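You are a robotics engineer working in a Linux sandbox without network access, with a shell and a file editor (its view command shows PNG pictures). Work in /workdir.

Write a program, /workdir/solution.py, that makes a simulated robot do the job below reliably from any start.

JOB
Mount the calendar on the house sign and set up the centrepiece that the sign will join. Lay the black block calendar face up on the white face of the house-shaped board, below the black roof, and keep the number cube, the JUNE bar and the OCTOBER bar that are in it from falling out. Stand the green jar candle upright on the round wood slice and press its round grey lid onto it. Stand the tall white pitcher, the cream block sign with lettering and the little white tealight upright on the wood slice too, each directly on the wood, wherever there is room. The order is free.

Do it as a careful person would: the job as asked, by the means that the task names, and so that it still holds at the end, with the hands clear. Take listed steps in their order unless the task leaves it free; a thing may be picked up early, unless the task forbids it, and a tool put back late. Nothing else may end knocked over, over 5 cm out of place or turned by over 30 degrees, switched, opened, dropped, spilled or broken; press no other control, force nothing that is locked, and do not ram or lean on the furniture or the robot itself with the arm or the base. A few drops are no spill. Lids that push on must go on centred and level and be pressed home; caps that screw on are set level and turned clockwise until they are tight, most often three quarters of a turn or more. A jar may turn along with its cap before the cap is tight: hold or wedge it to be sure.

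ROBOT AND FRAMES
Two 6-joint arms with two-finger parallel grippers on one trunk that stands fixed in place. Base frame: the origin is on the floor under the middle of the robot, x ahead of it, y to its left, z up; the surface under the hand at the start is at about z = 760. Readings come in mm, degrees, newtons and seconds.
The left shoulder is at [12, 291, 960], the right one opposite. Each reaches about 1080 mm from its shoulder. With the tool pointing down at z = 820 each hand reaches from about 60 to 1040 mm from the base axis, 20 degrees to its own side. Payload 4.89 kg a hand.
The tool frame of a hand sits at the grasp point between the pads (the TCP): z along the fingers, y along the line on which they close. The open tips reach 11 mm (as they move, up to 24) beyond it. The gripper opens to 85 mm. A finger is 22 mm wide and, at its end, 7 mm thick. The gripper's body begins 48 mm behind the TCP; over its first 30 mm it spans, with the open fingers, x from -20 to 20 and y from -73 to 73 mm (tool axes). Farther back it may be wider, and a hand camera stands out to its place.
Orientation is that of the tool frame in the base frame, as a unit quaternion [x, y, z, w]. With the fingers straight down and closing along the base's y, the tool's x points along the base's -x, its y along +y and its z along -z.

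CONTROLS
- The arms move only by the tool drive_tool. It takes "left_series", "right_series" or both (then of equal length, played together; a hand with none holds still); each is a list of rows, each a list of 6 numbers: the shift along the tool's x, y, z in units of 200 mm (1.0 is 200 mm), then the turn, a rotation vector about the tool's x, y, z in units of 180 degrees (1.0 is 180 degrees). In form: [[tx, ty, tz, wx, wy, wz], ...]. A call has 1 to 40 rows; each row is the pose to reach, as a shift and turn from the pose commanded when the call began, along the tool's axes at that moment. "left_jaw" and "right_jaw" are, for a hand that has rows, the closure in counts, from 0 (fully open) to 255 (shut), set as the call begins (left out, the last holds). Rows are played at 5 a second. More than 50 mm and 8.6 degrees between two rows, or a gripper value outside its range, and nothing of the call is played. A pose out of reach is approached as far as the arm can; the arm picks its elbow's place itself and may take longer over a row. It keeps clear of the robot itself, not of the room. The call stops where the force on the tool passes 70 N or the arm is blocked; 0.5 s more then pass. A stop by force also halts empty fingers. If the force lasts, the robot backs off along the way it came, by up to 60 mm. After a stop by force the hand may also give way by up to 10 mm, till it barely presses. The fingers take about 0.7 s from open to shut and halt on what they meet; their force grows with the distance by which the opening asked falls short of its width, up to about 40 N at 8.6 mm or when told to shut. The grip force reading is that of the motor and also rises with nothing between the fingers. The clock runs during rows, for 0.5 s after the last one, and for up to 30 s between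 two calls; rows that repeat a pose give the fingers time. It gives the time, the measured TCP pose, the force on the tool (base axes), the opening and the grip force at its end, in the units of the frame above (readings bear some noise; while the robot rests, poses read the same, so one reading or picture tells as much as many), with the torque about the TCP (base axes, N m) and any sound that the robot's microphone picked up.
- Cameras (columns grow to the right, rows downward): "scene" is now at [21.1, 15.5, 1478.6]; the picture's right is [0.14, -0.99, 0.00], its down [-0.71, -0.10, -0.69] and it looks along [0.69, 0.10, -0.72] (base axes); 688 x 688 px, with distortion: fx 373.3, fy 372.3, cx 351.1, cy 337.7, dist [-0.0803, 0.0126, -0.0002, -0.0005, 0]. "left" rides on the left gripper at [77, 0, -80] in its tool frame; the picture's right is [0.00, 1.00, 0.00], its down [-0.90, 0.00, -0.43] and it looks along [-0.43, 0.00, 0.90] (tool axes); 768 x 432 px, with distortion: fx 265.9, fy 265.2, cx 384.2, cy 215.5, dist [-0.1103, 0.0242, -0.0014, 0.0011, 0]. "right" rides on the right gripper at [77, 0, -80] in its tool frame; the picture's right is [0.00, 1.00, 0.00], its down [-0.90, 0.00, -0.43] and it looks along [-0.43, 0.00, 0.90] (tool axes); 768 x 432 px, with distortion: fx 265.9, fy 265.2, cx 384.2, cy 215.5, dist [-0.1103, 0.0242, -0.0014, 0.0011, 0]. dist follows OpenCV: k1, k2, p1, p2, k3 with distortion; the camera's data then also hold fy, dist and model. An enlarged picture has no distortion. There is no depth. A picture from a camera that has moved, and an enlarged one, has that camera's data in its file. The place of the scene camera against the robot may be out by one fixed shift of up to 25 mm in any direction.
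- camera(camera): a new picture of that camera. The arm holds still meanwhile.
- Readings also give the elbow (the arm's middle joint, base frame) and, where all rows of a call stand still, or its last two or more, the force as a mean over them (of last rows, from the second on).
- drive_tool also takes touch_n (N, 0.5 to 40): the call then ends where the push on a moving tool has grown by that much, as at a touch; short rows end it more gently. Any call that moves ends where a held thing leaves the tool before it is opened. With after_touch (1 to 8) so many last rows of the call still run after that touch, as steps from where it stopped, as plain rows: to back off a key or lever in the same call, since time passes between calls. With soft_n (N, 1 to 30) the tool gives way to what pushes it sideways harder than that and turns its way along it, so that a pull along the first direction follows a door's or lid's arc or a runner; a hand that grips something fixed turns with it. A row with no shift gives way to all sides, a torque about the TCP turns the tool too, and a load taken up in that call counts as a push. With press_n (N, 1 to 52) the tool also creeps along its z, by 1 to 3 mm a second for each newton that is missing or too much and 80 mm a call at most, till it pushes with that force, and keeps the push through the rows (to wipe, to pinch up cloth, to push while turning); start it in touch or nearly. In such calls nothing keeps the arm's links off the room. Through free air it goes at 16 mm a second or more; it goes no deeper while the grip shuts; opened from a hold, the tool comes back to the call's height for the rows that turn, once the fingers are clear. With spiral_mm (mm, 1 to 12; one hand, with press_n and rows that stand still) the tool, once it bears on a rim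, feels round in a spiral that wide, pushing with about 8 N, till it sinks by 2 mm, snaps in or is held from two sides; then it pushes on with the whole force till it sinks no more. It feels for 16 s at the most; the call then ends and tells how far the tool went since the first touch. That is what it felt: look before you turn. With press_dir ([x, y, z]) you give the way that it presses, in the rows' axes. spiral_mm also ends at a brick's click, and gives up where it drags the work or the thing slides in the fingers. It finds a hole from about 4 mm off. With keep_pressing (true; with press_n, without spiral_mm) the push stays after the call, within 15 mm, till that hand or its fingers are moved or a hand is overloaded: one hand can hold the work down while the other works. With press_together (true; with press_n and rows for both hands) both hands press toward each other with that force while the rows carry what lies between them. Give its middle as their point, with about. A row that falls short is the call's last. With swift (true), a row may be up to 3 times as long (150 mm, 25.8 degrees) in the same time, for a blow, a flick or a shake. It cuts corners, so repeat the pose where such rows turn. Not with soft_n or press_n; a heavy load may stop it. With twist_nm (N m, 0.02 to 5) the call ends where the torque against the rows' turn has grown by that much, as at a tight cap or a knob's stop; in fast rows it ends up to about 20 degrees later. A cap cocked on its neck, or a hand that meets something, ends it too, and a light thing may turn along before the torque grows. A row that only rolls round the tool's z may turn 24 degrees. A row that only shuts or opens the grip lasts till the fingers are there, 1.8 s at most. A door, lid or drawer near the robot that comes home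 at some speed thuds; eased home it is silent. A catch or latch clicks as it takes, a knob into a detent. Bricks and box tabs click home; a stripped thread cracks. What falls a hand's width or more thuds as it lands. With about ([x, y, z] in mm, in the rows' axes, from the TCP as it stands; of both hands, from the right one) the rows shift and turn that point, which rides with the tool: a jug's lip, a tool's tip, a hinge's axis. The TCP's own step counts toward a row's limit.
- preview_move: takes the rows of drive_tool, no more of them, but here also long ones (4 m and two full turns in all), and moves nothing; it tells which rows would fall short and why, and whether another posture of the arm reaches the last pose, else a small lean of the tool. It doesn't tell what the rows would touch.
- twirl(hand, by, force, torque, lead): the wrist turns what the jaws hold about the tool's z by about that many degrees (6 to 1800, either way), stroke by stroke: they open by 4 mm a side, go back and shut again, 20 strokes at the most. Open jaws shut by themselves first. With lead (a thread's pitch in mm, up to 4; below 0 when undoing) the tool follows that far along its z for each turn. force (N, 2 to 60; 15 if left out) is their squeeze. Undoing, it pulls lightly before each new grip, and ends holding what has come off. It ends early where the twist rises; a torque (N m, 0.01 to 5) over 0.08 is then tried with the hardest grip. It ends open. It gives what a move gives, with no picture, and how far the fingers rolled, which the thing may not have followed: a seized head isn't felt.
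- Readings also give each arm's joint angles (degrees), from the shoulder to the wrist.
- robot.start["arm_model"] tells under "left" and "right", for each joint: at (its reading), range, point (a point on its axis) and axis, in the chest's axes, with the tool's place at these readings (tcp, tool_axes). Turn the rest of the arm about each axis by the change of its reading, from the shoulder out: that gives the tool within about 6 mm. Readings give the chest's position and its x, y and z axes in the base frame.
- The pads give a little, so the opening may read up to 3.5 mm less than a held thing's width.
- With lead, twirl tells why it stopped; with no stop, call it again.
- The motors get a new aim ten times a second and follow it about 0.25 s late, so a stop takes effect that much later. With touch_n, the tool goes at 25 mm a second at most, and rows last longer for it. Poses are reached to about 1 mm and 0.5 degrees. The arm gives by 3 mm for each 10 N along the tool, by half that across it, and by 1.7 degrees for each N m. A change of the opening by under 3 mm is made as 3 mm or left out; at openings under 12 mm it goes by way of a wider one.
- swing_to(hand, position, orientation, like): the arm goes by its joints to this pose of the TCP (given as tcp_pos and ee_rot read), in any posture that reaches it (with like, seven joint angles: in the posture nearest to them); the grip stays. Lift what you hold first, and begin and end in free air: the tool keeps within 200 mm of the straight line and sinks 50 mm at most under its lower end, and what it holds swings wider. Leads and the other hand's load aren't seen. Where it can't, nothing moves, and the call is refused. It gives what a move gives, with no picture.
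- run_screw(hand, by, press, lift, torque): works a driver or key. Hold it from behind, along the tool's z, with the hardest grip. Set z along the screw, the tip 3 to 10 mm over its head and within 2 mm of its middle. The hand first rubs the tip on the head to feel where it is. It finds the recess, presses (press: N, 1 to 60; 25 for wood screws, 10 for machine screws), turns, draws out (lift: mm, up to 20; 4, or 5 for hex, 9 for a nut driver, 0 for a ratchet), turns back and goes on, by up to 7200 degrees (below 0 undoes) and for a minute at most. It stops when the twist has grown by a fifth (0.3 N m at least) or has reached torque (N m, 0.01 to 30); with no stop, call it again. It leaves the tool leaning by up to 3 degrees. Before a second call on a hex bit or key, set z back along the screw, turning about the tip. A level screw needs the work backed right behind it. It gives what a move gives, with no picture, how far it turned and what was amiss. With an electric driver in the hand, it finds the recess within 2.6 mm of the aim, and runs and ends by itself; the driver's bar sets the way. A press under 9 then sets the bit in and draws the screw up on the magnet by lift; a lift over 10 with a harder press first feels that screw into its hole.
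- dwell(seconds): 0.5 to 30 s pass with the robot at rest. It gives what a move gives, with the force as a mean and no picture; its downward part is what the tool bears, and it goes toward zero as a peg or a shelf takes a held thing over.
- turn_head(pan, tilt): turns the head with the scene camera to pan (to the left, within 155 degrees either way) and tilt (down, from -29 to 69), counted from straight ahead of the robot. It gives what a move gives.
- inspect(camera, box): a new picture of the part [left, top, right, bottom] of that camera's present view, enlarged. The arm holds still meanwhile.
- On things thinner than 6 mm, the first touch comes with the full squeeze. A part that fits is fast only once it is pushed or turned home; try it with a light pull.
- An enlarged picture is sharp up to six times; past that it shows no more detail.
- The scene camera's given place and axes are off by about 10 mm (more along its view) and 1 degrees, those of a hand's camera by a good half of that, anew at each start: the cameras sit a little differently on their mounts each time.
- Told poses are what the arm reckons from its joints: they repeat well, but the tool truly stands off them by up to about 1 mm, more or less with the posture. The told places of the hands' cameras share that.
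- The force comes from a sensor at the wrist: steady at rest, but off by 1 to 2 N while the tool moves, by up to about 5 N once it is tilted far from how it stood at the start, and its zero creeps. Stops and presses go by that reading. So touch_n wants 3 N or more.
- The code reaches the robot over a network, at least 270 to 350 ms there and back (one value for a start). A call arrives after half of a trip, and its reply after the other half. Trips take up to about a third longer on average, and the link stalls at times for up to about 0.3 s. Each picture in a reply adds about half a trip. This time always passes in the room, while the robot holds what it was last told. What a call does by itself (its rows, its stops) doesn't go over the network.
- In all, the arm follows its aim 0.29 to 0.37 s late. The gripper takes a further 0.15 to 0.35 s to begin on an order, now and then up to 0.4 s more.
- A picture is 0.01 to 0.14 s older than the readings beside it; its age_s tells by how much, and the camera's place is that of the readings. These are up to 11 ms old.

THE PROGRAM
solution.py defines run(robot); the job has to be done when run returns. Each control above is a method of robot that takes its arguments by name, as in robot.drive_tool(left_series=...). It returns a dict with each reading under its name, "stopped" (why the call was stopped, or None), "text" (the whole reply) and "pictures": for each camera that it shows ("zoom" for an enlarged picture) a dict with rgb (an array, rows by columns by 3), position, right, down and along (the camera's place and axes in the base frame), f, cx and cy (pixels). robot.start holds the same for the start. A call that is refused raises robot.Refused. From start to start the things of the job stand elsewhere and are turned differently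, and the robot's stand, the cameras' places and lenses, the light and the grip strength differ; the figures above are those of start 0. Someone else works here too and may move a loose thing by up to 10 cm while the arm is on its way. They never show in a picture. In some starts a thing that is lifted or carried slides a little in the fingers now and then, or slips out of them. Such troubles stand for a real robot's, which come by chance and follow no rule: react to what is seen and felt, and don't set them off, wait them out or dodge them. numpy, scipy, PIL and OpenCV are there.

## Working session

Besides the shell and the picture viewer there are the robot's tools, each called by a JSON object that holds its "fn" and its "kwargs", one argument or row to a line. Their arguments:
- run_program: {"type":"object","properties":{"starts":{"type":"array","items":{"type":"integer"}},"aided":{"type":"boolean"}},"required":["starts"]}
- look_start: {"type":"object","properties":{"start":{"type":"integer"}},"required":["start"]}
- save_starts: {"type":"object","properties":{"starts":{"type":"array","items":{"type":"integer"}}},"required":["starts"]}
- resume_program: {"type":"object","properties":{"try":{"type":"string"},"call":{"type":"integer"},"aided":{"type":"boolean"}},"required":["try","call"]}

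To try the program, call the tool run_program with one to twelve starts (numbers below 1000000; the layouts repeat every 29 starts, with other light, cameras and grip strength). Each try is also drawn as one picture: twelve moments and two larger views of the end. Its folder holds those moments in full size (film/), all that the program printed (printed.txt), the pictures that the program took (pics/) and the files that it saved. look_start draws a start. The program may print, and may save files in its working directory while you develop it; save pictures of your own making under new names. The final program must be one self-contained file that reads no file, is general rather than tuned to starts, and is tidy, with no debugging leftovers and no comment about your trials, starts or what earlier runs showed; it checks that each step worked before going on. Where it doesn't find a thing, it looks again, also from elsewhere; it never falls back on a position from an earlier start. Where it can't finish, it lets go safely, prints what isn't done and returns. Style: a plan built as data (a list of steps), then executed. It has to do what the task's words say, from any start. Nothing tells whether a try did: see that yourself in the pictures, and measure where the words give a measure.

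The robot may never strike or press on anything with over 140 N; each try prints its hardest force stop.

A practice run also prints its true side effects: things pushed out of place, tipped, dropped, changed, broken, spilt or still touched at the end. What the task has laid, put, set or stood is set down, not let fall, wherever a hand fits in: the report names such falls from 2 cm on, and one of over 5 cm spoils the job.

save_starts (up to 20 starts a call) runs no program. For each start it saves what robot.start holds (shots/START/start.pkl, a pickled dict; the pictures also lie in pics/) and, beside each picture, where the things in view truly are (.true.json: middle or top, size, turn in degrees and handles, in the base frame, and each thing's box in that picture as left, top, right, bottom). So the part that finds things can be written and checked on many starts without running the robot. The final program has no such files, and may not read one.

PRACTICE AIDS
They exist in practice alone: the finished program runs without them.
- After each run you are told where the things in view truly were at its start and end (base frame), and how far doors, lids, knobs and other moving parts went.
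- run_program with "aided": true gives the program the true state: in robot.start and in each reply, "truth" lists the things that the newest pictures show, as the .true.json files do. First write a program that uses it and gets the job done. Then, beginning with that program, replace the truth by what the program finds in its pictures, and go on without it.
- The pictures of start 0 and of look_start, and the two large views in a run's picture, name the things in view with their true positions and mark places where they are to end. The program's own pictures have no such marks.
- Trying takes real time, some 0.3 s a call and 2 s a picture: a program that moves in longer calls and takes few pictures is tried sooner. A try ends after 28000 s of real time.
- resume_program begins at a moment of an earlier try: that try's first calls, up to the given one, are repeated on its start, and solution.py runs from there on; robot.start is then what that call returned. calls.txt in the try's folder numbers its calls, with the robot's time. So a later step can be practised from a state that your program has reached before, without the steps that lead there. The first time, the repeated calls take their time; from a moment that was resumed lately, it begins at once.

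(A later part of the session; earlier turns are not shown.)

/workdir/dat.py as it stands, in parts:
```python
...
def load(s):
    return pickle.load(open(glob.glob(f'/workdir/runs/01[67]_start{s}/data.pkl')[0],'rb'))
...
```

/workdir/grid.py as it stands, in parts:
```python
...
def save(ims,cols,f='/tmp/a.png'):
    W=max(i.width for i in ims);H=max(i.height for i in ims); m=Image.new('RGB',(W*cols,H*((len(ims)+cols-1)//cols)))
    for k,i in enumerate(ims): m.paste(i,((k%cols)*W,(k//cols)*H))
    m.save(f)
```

```bash
cd /workdir; cat > pics.py <<'E'
import sys,pickle
from PIL import Image,ImageDraw
run=sys.argv[1]; P,F=pickle.load(open(f'/workdir/runs/{run}/pics.pkl','rb')); ks=[int(k) for k in sys.argv[2:]]
cols=min(3,len(ks)); m=Image.new('RGB',(560*cols,400*((len(ks)+cols-1)//cols)))
for n,k in enumerate(ks):
    i=Image.fromarray(P[k-1][2]['rgb']); i.thumbnail((560,400),Image.LANCZOS); ImageDraw.Draw(i).text((3,3),f'{k} {P[k-1][1]}',fill=(255,0,0)); m.paste(i,(560*(n%cols),400*(n//cols)))
m.save('/tmp/m.png')
E
python3 pics.py 018_start0 15 16 17 78 79 83 50 52 73; awk '/TRANSFER calendar/{c++} c==1' runs/018_start0/log.txt | cut -c1-200 | head -16; awk '/locate lid pic 72/{c=1} /locate slice pic 79/{c=0} c' runs/018_start0/log.txt | sed "s/'left_jaw'/lj/; s/'right_jaw'/rj/; s/  */ /g" | cut -c1-220
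```

```text
[ 226.8 #112] TRANSFER calendar right [924.2 105.7 792.3  33.1  30.    0. ] -> [ 919.2 -133.   797.3   77.1   30.     0. ] w 51 z 45
[ 232.7 #113]    drive 19 {'left_jaw': 0} l [ 331.9  621.2 1178.6   59.8   -0.1   -0.2] F[-0.1  0.2  0.4] w85.3 
[ 238.0 #114]    drive 21 {'right_jaw': 0} r [882.9  77.3 879.7  33.1  29.9   0.1] F[-0.2 -1.1  1.7] w85.3 
[ 238.0 #115] check calendar pic 50 0.67 [-1.3  0.4  0.   0.3]
[ 240.9 #116]    drive 7 {'right_jaw': 39} r [900.6  90.7 839.8  33.7  30.3  -0.3] F[-0.1 -1.1  2.4] w72.4 
[ 242.3 #117]    drive 2 {} r [899.8  90.6 840.1  33.5  29.9  -0. ] F[-0.2 -0.7  1.3] w72.4 
[ 246.1 #118]    drive 14 {'touch_n': 4} r [923.4 105.1 792.3  33.5  29.8   0. ] F[-0.3 -0.8  1.8] w72.4 
[ 247.4 #119]    drive 2 {} r [922.  106.6 792.7  33.5  29.9  -0. ] F[ 0.1 -0.9  1.6] w72.4 
[ 248.8 #120]    drive 2 {} r [922.8 105.6 792.2  33.1  30.3   0.1] F[ 0.1 -1.   1.7] w72.4 
[ 251.2 #121]    drive 5 {'right_jaw': 255} r [922.8 105.6 792.5  33.1  30.3   0.1] F[-0.5 -1.   1.4] w51.6 
[ 253.4 #122]    drive 6 {} r [922.9 105.6 836.6  33.1  30.3   0.1] F[ 0.2 -0.8  1.2] w51.6 
[ 255.8 #123]    drive 16 {} r [922.1 -11.4 838.4  55.   29.8   0.2] F[-0.7 -0.2  0.3] w0.0 stopped in row 8 (right hand): the held thing left the tool; the commanded pose is now the measured one
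[ 258.6 #124]    drive 5 {'right_jaw': 39} r [922.  -11.2 838.5  55.   29.8   0.2] F[-0.6 -0.3  0.2] w72.4 
[ 260.8 #125]    drive 6 {} r [894.  -52.5 924.7  55.   29.8   0.2] F[ 0.  -0.6  0.7] w72.1 
[ 260.8 #125] PRINT lay the calendar on the house sign: stopped in row 8 (right hand): the held thing left the tool; the commanded pose is now the measured one
[ 263.2 #126]    drive 7 {'right_jaw': 0} r [ 879.1 -150.6 1046.7    9.    23.     0. ] F[ 0.1 -1.7  1.8] w85.3 
[ 424.9 #206] locate lid pic 72 0.74 [ 509.2 -290.8 760. 0. ] near [ 509.4 -290.9 760. 0. ]
[ 429.2 #207] drive 14 {rj: 0} r [ 509.3 -375.7 886. 89.8 10.1 0. ] F[0. 0.4 0.3] w85.3 
[ 434.2 #208] drive 20 {lj: 0} l [ 508.3 -205.9 886.8 -89.7 9.7 -0.2] F[-0.1 0. 0.3] w85.3 
[ 434.2 #209] check lid pic 73 0.87 [ 0.2 -0.7 0. 0. ]
[ 437.1 #210] drive 7 {lj: 135, rj: 135} l [ 511.5 -217.7 815.9 -90.3 10.2 0.2] F[0. 0. 0.3] w40.0 r [ 509.7 -365.9 815.8 90.4 9.9 -0.2] F[-0.3 -0.2 0. ] w40.0 
[ 438.6 #211] drive 2 {} l [ 509.4 -217.5 816.2 -90.3 10.2 0.2] F[ 0.5 -0.3 0.2] w40.0 r [ 508.8 -364.9 815.9 89.7 9.9 0.2] F[-0.2 -0.4 -0.2] w40.0 
[ 441.2 #212] drive 8 {'touch_n': 4} l [ 509.5 -217.7 785.9 -90.3 10.2 0.2] F[ 0.2 -0.3 0.3] w40.0 r [ 509.7 -365.5 786.4 89.7 9.9 0.3] F[-0.4 0. -0.3] w40.0 
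[ 444.0 #213] drive 9 {} l [ 508.6 -230.6 786.2 -90.3 10.2 0.2] F[0.3 0.6 0.2] w40.0 r [ 509.3 -352.2 786.2 89.7 9.9 0.3] F[-0.8 -0.8 -0.8] w40.0 
[ 445.6 #214] drive 3 {} l [ 509.4 -231.4 785.3 -89.9 10.1 -0. ] F[-1.3 3.4 0.8] w40.5 r [ 509.7 -352.2 786.3 89.7 9.7 0.2] F[ 0.1 -3.9 -1.1] w40.0 
[ 447.2 #215] drive 3 {} l [ 509.3 -231.6 785.5 -90. 9.6 0. ] F[-1.2 9.1 0. ] w40.5 r [ 509.7 -351.9 786.1 89.7 9.8 0.1] F[ 0.5 -9.4 0.6] w40.5 
[ 448.8 #216] drive 3 {} l [ 509.3 -231.3 785.4 -90. 9.6 0. ] F[-1.1 10.5 0.1] w40.5 r [ 509.8 -351.4 786.2 89.7 9.7 0.1] F[ 0.4 -11.8 0.7] w40.5 
[ 450.4 #217] drive 3 {} l [ 509.4 -231. 786.2 -90. 9.4 0. ] F[-1.2 12.3 -0.2] w40.5 r [ 509.8 -351.4 786.2 89.7 9.7 0.1] F[ 0.4 -13.1 0.3] w40.5 
[ 451.9 #218] drive 3 {} l [ 509.7 -231.9 785.7 -90.1 9.3 -0.1] F[-2.2 15.5 0.1] w40.5 r [ 509.7 -351.7 786.2 89.6 9.4 0. ] F[ 2.2 -16. -0.3] w40.5 
[ 453.7 #219] drive 4 {} l [ 509. -231.4 800.2 -90.2 9.4 -0.1] F[-2.5 13.5 -0.4] w40.8 r [ 508.7 -351.4 800.7 89.6 9.5 -0. ] F[ 2.4 -13.7 -1.3] w40.5 
[ 455.3 #220] drive 3 {} l [ 509.8 -231.7 801.2 -90.2 9.3 -0.1] F[-2.9 15.8 -0.4] w40.8 r [ 509.3 -351.5 800.7 89.6 9.4 0. ] F[ 2.7 -15.5 -1.3] w40.5 
[ 459.1 #221] drive 14 {} l [ 509.4 -231.7 912.6 -90.1 9.4 -0.2] F[-2.1 12.7 -0.3] w40.8 r [ 509.1 -351.9 911.8 89.7 9.5 0.1] F[ 1.7 -12.8 -1.4] w40.8 
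[ 460.7 #222] drive 3 {} l [ 509.7 -231.2 912.2 -90. 9.3 -0.1] F[-1. 14. -0.7] w40.8 r [ 510.1 -351.2 912.1 89.8 9.3 0.1] F[ 0.6 -14.3 -1.4] w40.8 
[ 462.3 #223] drive 3 {} l [ 509.6 -231.8 912.1 -90.2 9.2 -0.1] F[-1.9 15.6 -0.9] w40.8 r [ 509.5 -351.8 912.1 89.6 9.4 0. ] F[ 2. -15.9 -1.3] w40.8 
[ 466.2 #224] drive 15 {} l [ 581.5 -137.5 909.7 -90.1 9.4 -0.2] F[-2.2 13.6 -0.8] w40.8 r [ 581.4 -257.4 913.2 89.6 9.4 0. ] F[ 1.7 -14.7 -1. ] w40.8 
[ 467.8 #225] drive 3 {} l [ 582.4 -137.8 912.3 -90.1 9.3 0. ] F[-2.6 15.1 -0.9] w40.8 r [ 582.3 -257.6 911.9 89.6 9.4 0. ] F[ 2.2 -15.8 -0.9] w40.8 
[ 471.8 #226] drive 15 {} l [654.1 -43.8 911.3 -90.1 9.4 0. ] F[-2.7 13.4 -0.5] w40.8 r [ 654.4 -163.7 912.5 89.6 9.4 0. ] F[ 1.9 -14.1 -0.7] w40.8 
[ 473.4 #227] drive 3 {} l [655.9 -44. 911.7 -90.1 9.3 -0.1] F[-2.7 15.7 -0.7] w40.8 r [ 655.5 -163.5 912.5 89.5 9.4 0. ] F[ 1.9 -16. -0.6] w40.8 
[ 475.0 #228] drive 3 {} l [655.1 -43.6 912.4 -90.2 9.2 -0.1] F[-2.7 16.3 -0.4] w40.8 r [ 654.8 -163.5 911.8 89.5 9.3 0.1] F[ 1.9 -16.5 -0.9] w40.8 
[ 477.0 #229] drive 5 {} l [654.6 -44.4 903.5 -90. 9.2 0. ] F[-1.9 16.4 -0.2] w40.8 r [ 655. -164. 903.6 89.6 9.3 0.1] F[ 1.5 -16.9 -1. ] w40.8 
[ 478.5 #230] drive 3 {} l [654.9 -44.7 902.3 -90.1 9.3 -0.1] F[-3.3 16.7 -0.1] w40.8 r [ 654.9 -164. 902.7 89.5 9.3 0.1] F[ 2.8 -17. -0.5] w40.8 
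[ 480.1 #231] drive 3 {} l [654.7 -43.9 900. -90. 9.2 0. ] F[-2. 17.9 0.1] w40.8 r [ 655. -163.4 899.6 89.6 9.2 0.1] F[ 1. -17.8 -1. ] w40.8 
[ 481.7 #232] drive 3 {} l [655. -44. 898. -90.2 9.3 -0.1] F[-3.2 16.7 -0.3] w40.8 r [ 654.6 -163.7 898.7 89.5 9.3 -0. ] F[ 2.4 -16.1 -0.6] w40.8 
[ 483.3 #233] drive 3 {} l [655.2 -44.1 895.9 -90.1 9.3 -0.1] F[-2.4 17. 0. ] w41.3 r [ 655.1 -163.7 896. 89.6 9.3 0.1] F[ 2.5 -16.7 -0.2] w40.8 
[ 484.9 #234] drive 3 {} l [654.6 -44.6 895.2 -90. 9.2 -0.1] F[-2.2 18.6 0.5] w41.3 r [ 654.7 -163.8 895.8 89.6 9.3 -0. ] F[ 2.6 -17.3 3.1] w40.8 
[ 486.9 #235] drive 5 {} l [654.3 -32.8 895.5 -90. 10. 0.1] F[ 0.1 -0.5 0. ] w40.0 r [ 653.8 -176. 893. 89.8 10.2 0.2] F[-0.2 0.3 0. ] w40.0 heard: snap
[ 489.0 #236] drive 6 {} l [654. -22.4 994.5 -90. 10. 0.1] F[-0.2 0. -0.3] w40.0 r [ 653.7 -186.1 994.1 89.8 10.2 0.2] F[-0.5 0.1 -0.4] w40.0 
[ 494.1 #237] drive 20 {lj: 0} l [ 344.7 589.2 1169.6 53. 0.3 0.1] F[-0.1 -0.1 -0.3] w85.3 
[ 495.3 #238] drive 1 {lj: 0} l [ 329.7 619.9 1178.7 60.1 -0.3 0. ] F[0. 0.5 0.1] w85.3 
[ 498.7 #239] drive 12 {rj: 0} r [ 718.5 -84.5 1055.8 16.5 -7. -0.3] F[-0.3 -0.6 -0.5] w85.3 
[ 498.7 #240] locate lid pic 74 0.83 [ 654.4 -103.9 870. 0. ] near [ 654.9 -104. 870. 0. ]
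[ 500.4 #241] drive 1 {rj: 0} r [ 718.4 -85.3 1055.4 16.7 -6.9 0.2] F[-0.2 -0.2 -0.1] w85.3 
[ 500.4 #242] locate lid pic 75 0.85 [ 654.7 -103.7 870. 0. ] near [ 654.4 -103.9 870. 0. ]
[ 502.5 #243] drive 3 {rj: 0} r [ 680.1 -3.2 1108.3 23.5 -6.9 -0.1] F[-0.2 -0.3 -0.3] w85.3 
[ 502.5 #244] locate slice pic 76 0.61 [619.4 -30.4 760. 270.2] near [619.1 -30.2 760. 270.1]
[ 507.4 #245] drive 16 {rj: 0} r [ 329.1 -619.2 1180.4 -60. -0.1 -0.1] F[ 0.4 -0.2 0. ] w85.3 
[ 510.9 #246] drive 8 {lj: 0} l [ 614.4 435.5 1191.5 15.6 -6.6 0.1] F[0. 0.2 0. ] w85.3 
[ 510.9 #247] locate pitcher pic 77 0.61 [551.7 417. 760. 340.6] near [551.3 416.9 760. 340.6]
[ 510.9 #247] TRANSFER pitcher left [ 509.2 431.9 1005. 70.6 0. -6. ] -> [ 622.5 71.4 1030. 45. 0. -6. ] w 7 z 45
[ 514.4 #248] drive 9 {lj: 0} l [ 500. 435.2 1105.2 70.4 -0.2 -5.8] F[ 0. 0.3 -0.1] w85.3 
[ 514.4 #249] check pitcher pic 78 0.66 [3.3 2.5 0. 1.3]
[ 517.3 #250] drive 7 {lj: 135} l [ 506.7 435.7 1060.6 72. -0.1 -6.2] F[-0.2 0.3 0.1] w40.0 
[ 518.6 #251] drive 2 {} l [ 506.5 435.6 1059.4 72. -0.1 -6.2] F[-0.4 0.3 0.2] w40.0 
[ 522.4 #252] drive 14 {'touch_n': 4} l [ 512.2 433.8 1004.9 71.4 0.3 -5.9] F[-0.1 -0.1 0. ] w40.0 
[ 525.2 #253] drive 5 {lj: 255} l [ 511.7 433.8 1004.9 71.4 0.4 -5.8] F[0.6 0.4 0.4] w5.7 
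[ 527.4 #254] drive 6 {} l [ 512.1 432.9 1049.7 72.1 -0.1 -6. ] F[-0.5 -0.1 -3.4] w5.7 
[ 533.3 #255] drive 24 {} l [ 622.4 71.4 1049.7 45.1 -0.1 -6.2] F[-0.2 0.2 -3.2] w5.7 
[ 536.8 #256] drive 25 {'touch_n': 5.52} l [ 621.9 71.6 1030.3 45.1 0. -6.2] F[-0.2 -0.2 -1.8] w5.7 stopped in row 13 (left hand): the force on the tool changed by as much as was asked; the commanded pose now lies on the
[ 539.3 #257] drive 5 {lj: 135} l [ 622. 71.6 1030.3 45.1 0. -6.2] F[0. 0. 0.3] w40.0 
[ 541.5 #258] drive 6 {} l [ 614.7 79. 1129.7 45.2 0. -6.2] F[-0.3 0. -0.2] w40.0 
[ 545.3 #259] drive 14 {lj: 0} l [ 333. 620.6 1183.3 59.5 0.1 0.1] F[-0.3 0.3 -0.1] w85.3 
[ 549.8 #260] drive 16 {rj: 0} r [ 680.4 -4. 1108. 23.6 -6.9 -0.1] F[-0.3 -0.5 -0.8] w85.3 
```

View /tmp/m.png

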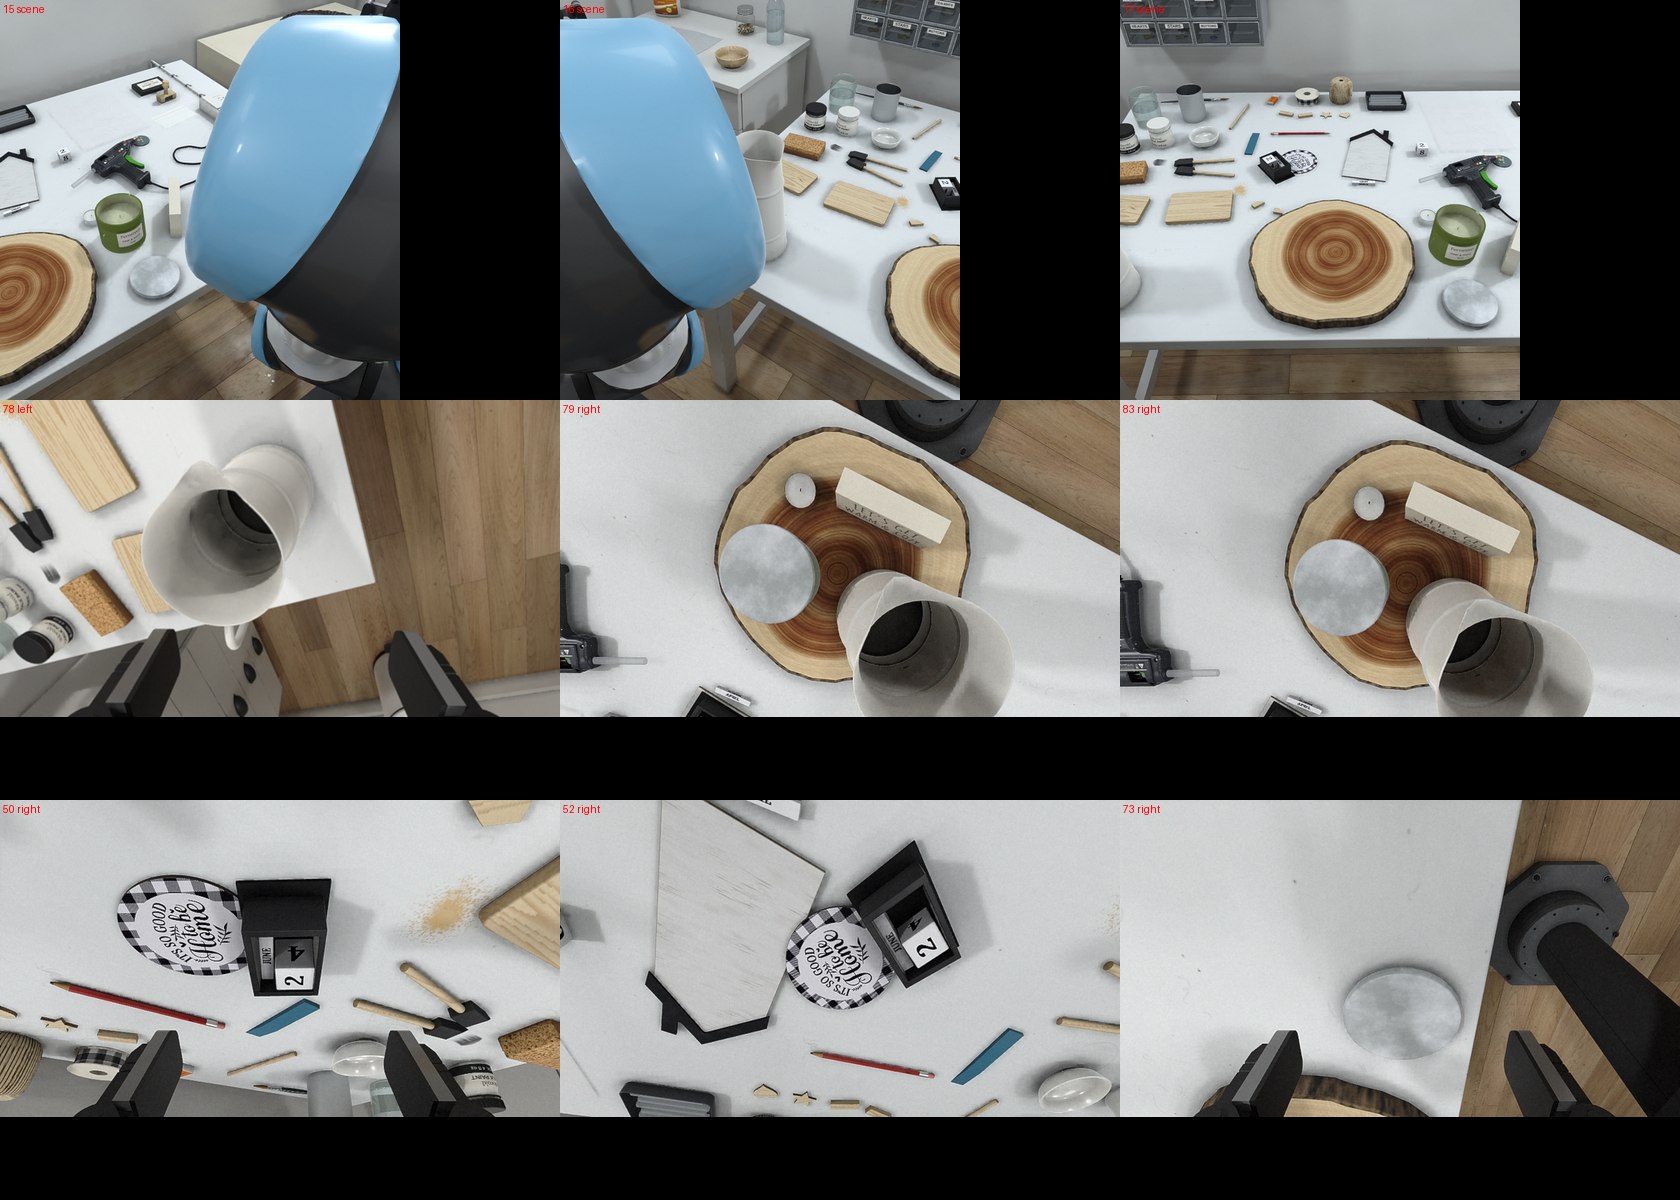

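```bash
cd /workdir; awk '/TRANSFER tealight/{c++} c==1||c==2' runs/018_start1/log.txt | sed "s/'left_jaw'/lj/; s/'right_jaw'/rj/; s/  */ /g" | cut -c1-180 | head -28; grep -E 'check|TRANSFER|heard|PRINT' runs/018_start1/log.txt | sed "s/  */ /g"| cut -c1-150 | head -20; grep -v drive runs/018_start1/log.txt | awk '/TRANSFER calendar/{exit} 1' | sed "s/  */ /g" | cut -c1-110
```

```text
[ 486.0 #204] TRANSFER tealight right [ 827.2 -190.6 786.5 -45. 0. 0. ] -> [605.1 -67.6 811.5 -45. 0. 0. ] w 38 z 45
[ 490.6 #205] drive 14 {rj: 0} r [ 827.7 -191.2 886.7 -45. -0. 0.1] F[ 0.8 0.3 -0.2] w85.2 
[ 490.6 #206] check tealight pic 76 1.00 [ 0.9 -0.3 0. 0. ]
[ 493.6 #207] drive 7 {rj: 93} r [ 827.3 -191.3 841.3 -45. -0. 0.1] F[ 0.3 -0.3 0.2] w54.1 
[ 494.9 #208] drive 2 {} r [ 828.7 -190.3 841.6 -45. -0. 0.1] F[ 0.7 0.1 -0.3] w54.1 
[ 498.7 #209] drive 14 {'touch_n': 4} r [ 827.6 -190.7 786.5 -45. 0.2 -0.3] F[0.2 0.5 0. ] w54.1 
[ 501.1 #210] drive 5 {rj: 159} r [ 827.6 -190.7 786.5 -45. 0.2 -0.3] F[0.4 0.3 0. ] w32.0 
[ 503.5 #211] drive 5 {rj: 93} r [ 827.6 -190.7 786.6 -45. 0.2 -0.3] F[0.2 0.5 0.1] w54.1 
[ 505.7 #212] drive 6 {} r [ 828.5 -190.8 886.5 -45. 0.2 -0.3] F[ 0.8 0.6 -0.9] w54.1 
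[ 505.7 #212] PRINT stand the tealight on the wood slice: the fingers closed to 32 mm, not on the tealight
[ 510.1 #213] drive 17 {rj: 0} r [ 332. -621.8 1180. -59.7 -0.2 0.1] F[ 0.5 0.2 -0.9] w85.2 
[ 514.4 #214] drive 16 {lj: 0} l [ 730. 45.2 1108.2 22.4 -7.1 0.3] F[-0.2 0.2 -0.4] w85.2 
[ 514.4 #215] locate slice pic 77 0.81 [670. 20.3 760. 269.6] near [670.1 20.4 760. 269.6]
[ 519.2 #216] drive 16 {lj: 0} l [ 331.4 620.9 1175.5 59.7 -0. -0.5] F[-0.2 -0.1 -0.5] w85.2 
[ 523.8 #217] drive 17 {rj: 0} r [ 869.3 -139.6 950.7 51.9 -7.2 -0.2] F[ 0.3 0.6 -0.8] w85.2 
[ 523.8 #218] locate tealight pic 78 0.81 [ 805.3 -262.7 760. 0. ] near [ 827.2 -190.6 760. 0. ]
[ 526.7 #219] drive 7 {rj: 0} r [ 871.8 -261.2 951.2 1.9 -7. 0.2] F[-0.2 0.9 -0.4] w85.2 
[ 526.7 #220] locate tealight pic 79 0.72 [ 805.4 -262.7 760. 0. ] near [ 805.3 -262.7 760. 0. ]
[ 526.7 #220] TRANSFER tealight right [ 805.4 -262.7 786.5 150. 0. 0. ] -> [605. -67.7 811.5 105. 0. 0. ] w 38 z 45
[ 532.5 #221] drive 20 {rj: 0} r [ 805.5 -262.2 886.4 149.7 0.1 0.1] F[1.4 0.6 0.7] w85.2 
[ 532.5 #222] check tealight pic 80 0.85 [-0.4 -0.5 0. 0. ]
[ 535.2 #223] drive 6 {rj: 93} r [ 804.7 -263.2 841.6 150.2 -0.2 -0.1] F[ 0.4 0.4 -0.9] w54.1 
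[ 539.0 #224] drive 14 {'touch_n': 4} r [ 805.2 -263. 786.5 150.2 -0.2 -0.1] F[ 0.5 0.7 -0.3] w54.1 
[ 541.5 #225] drive 5 {rj: 159} r [ 805.1 -263. 786.5 150.2 0.2 0.2] F[0.4 1.2 0.1] w37.6 
[ 543.8 #226] drive 6 {} r [ 804.9 -263.9 831.5 149.7 -0.2 -0.1] F[ 0.9 0.5 -1.4] w37.6 
[ 549.6 #227] drive 24 {} r [605.1 -67.1 832.3 105.2 0.3 0. ] F[ 1.4 0.5 -1.1] w37.6 
[ 551.0 #228] drive 2 {} r [605.3 -67.9 831.3 104.7 -0.1 0.2] F[ 0.8 0.5 -0.6] w37.6 
[ 554.3 #229] drive 25 {'touch_n': 3.4899999999999998} r [605.3 -67.7 811.3 104.7 -0.1 0.2] F[0.9 0.4 0.5] w37.6 stopped in row 13 (right hand): the force on the tool changed by as
[ 322.3 #145] TRANSFER calendar left [964.9 135. 792.1 42.3 20. 0. ] -> [683.6 58.3 817.1 30. 20. 0. ] w 51 z 45
[ 327.2 #147] check calendar pic 63 0.79 [-0. 0.4 0. -0.1]
[ 371.6 #162] TRANSFER calendar right [682.5 56.4 817.3 30.2 30. 0. ] -> [971.9 -82.2 797.3 77.3 30. 0. ] w 51 z 45
[ 381.9 #165] check calendar pic 66 0.81 [0.1 0.7 0. 0.6]
[ 432.5 #184] TRANSFER sign right [ 654.8 -451.9 818.6 22.4 0. 0. ] -> [588.1 42.5 843.6 90. 0. 0. ] w 25 z 45
[ 435.3 #186] check sign pic 71 1.00 [0.1 0.1 0. 0.1]
[ 486.0 #204] TRANSFER tealight right [ 827.2 -190.6 786.5 -45. 0. 0. ] -> [605.1 -67.6 811.5 -45. 0. 0. ] w 38 z 45
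[ 490.6 #206] check tealight pic 76 1.00 [ 0.9 -0.3 0. 0. ]
[ 505.7 #212] PRINT stand the tealight on the wood slice: the fingers closed to 32 mm, not on the tealight
[ 526.7 #220] TRANSFER tealight right [ 805.4 -262.7 786.5 150. 0. 0. ] -> [605. -67.7 811.5 105. 0. 0. ] w 38 z 45
[ 532.5 #222] check tealight pic 80 0.85 [-0.4 -0.5 0. 0. ]
[ 596.1 #244] TRANSFER jar right [ 699.9 -287.6 849.4 -0. 0. 0. ] -> [705. -99.8 874.4 0. 0. 0. ] w 5 z 45
[ 598.5 #246] check jar pic 85 1.00 [0.3 0. 0. 0. ]
[ 655.0 #268] check lid pic 90 0.84 [-0. 0.1 0. 0. ]
[ 710.7 #296] drive 5 {} l [703. 18.6 894. -90.1 10.3 -0.2] F[-0.3 0. -0.4] w39.6 r [ 703.1 -124.5 894.2 90.3 9.8 -0.1] F[ 0.9 0.7 -0.8] w40.0 heard: 
[ 737.0 #308] TRANSFER pitcher left [ 684.8 407.3 1005. 8.3 0. 6. ] -> [ 682.6 51.5 1030. -30. 0. 6. ] w 7 z 45
[ 739.5 #310] check pitcher pic 95 0.67 [3.5 2.4 0. 1.1]
[ 930.0 #396] PRINT stand the pitcher on the wood slice: the slice is not to be seen
[1100.5 #475] PRINT stand the block sign on the wood slice: the slice is not to be seen
[1264.4 #549] PRINT stand the tealight on the wood slice: the slice is not to be seen
[ 75.8 #41] locate pitcher pic 18 0.03 [1015.7 86.2 760. 288.1] near [877. 51. 760. 325.]
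[ 86.6 #44] locate pitcher pic 19 0.13 [1072.9 -49.2 760. 175.7] near [949. -78. 760. 20.]
[ 97.4 #47] locate pitcher pic 20 0.11 [1054.1 85.7 760. 219.3] near [940. 120. 760. 165.]
[ 116.7 #56] locate pitcher pic 24 0.04 [1018.4 88.4 760. 289.5] near [877. 51. 760. 325.]
[ 126.6 #59] locate pitcher pic 25 0.13 [1062.4 -54.1 760. 182. ] near [949. -81. 760. 20.]
[ 136.5 #62] locate pitcher pic 26 0.20 [1163.7 493.3 760. 346.6] near [1096. 384. 760. 315.]
[ 139.7 #64] locate pitcher pic 27 0.14 [1184.5 402.1 760. 21.1] near [1163.7 493.3 760. 346.6]
[ 146.7 #67] locate pitcher pic 28 0.02 [ 592.8 -525.5 760. 315.4] near [ 500. -600. 760. 0.]
[ 150.7 #69] locate pitcher pic 29 0.02 [ 572.4 -358.9 760. 342. ] near [ 500. -360. 760. 0.]
[ 153.7 #71] locate pitcher pic 30 0.02 [ 607.4 -179.3 760. 310.7] near [ 500. -120. 760. 0.]
[ 161.5 #74] locate pitcher pic 31 0.01 [531.5 188.3 760. 165.5] near [500. 120. 760. 0.]
[ 164.6 #76] locate pitcher pic 32 0.03 [598.9 424.6 760. 150.3] near [500. 360. 760. 0.]
[ 167.4 #78] locate pitcher pic 33 0.31 [602. 497.7 760. 214.7] near [500. 600. 760. 0.]
[ 170.8 #80] locate pitcher pic 34 0.44 [681.8 450. 760. 93.2] near [602. 497.7 760. 214.7]
[ 173.0 #82] locate pitcher pic 35 0.57 [679.3 451.4 760. 97.9] near [681.8 450. 760. 93.2]
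[ 189.9 #91] locate slice pic 39 0.84 [669.7 20.3 760. 269.5] near [646. 30. 760. 270.]
[ 201.7 #94] locate house pic 40 0.76 [1014.5 -86.4 760. 257.3] near [985. -72. 760. 260.]
[ 218.9 #97] locate calendar pic 41 0.52 [998.6 103.5 760. 221.7] near [934. 114. 785. 225.]
[ 222.2 #99] locate calendar pic 42 0.55 [998.4 103.1 760. 222.2] near [998.6 103.5 760. 221.7]
[ 232.2 #102] locate jar pic 43 0.93 [ 699.5 -239.5 760. 0. ] near [ 679. -231. 760. 0.]
[ 244.5 #105] locate sign pic 44 0.02 [868.8 328.1 760. 97.4] near [892. 321. 760. 95.]
[ 248.0 #107] locate sign pic 45 0.03 [1167.7 295.2 760. 164.9] near [1096. 276. 760. 165.]
[ 252.7 #109] locate sign pic 46 0.00 [798.5 320.1 760. 93.7] near [814. 300. 785. 80.]
[ 273.3 #118] locate sign pic 50 0.02 [1158. 278.2 760. 164.9] near [1096. 276. 760. 165.]
[ 275.9 #120] locate sign pic 51 0.02 [866.9 328. 760. 97.4] near [892. 324. 760. 95.]
[ 278.8 #122] locate sign pic 52 0.00 [798.1 322.2 760. 93.5] near [814. 303. 785. 80.]
[ 286.5 #125] locate sign pic 53 0.36 [ 637.2 -460. 760. 22.6] near [ 500. -600. 760. 0.]
[ 289.1 #127] locate sign pic 54 0.70 [ 654.9 -452. 760. 22.3] near [ 637.2 -460. 760. 22.6]
[ 303.7 #136] locate lid pic 58 0.60 [ 560.4 -239.8 760. 0. ] near [ 475. -204. 845. 0.]
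[ 305.8 #138] locate lid pic 59 0.76 [ 560.1 -239.7 760. 0. ] near [ 560.4 -239.8 760. 0. ]
[ 308.9 #140] locate tealight pic 60 0.72 [ 827.2 -190.2 760. 0. ] near [ 805. -180. 760. 0.]
[ 311.4 #142] locate house pic 61 0.75 [1014.5 -86.6 760. 257.2] near [1014.5 -86.4 760. 257.3]
[ 322.3 #145] locate calendar pic 62 0.57 [998.5 103.4 760. 222.3] near [998.4 103.1 760. 222.2]
```

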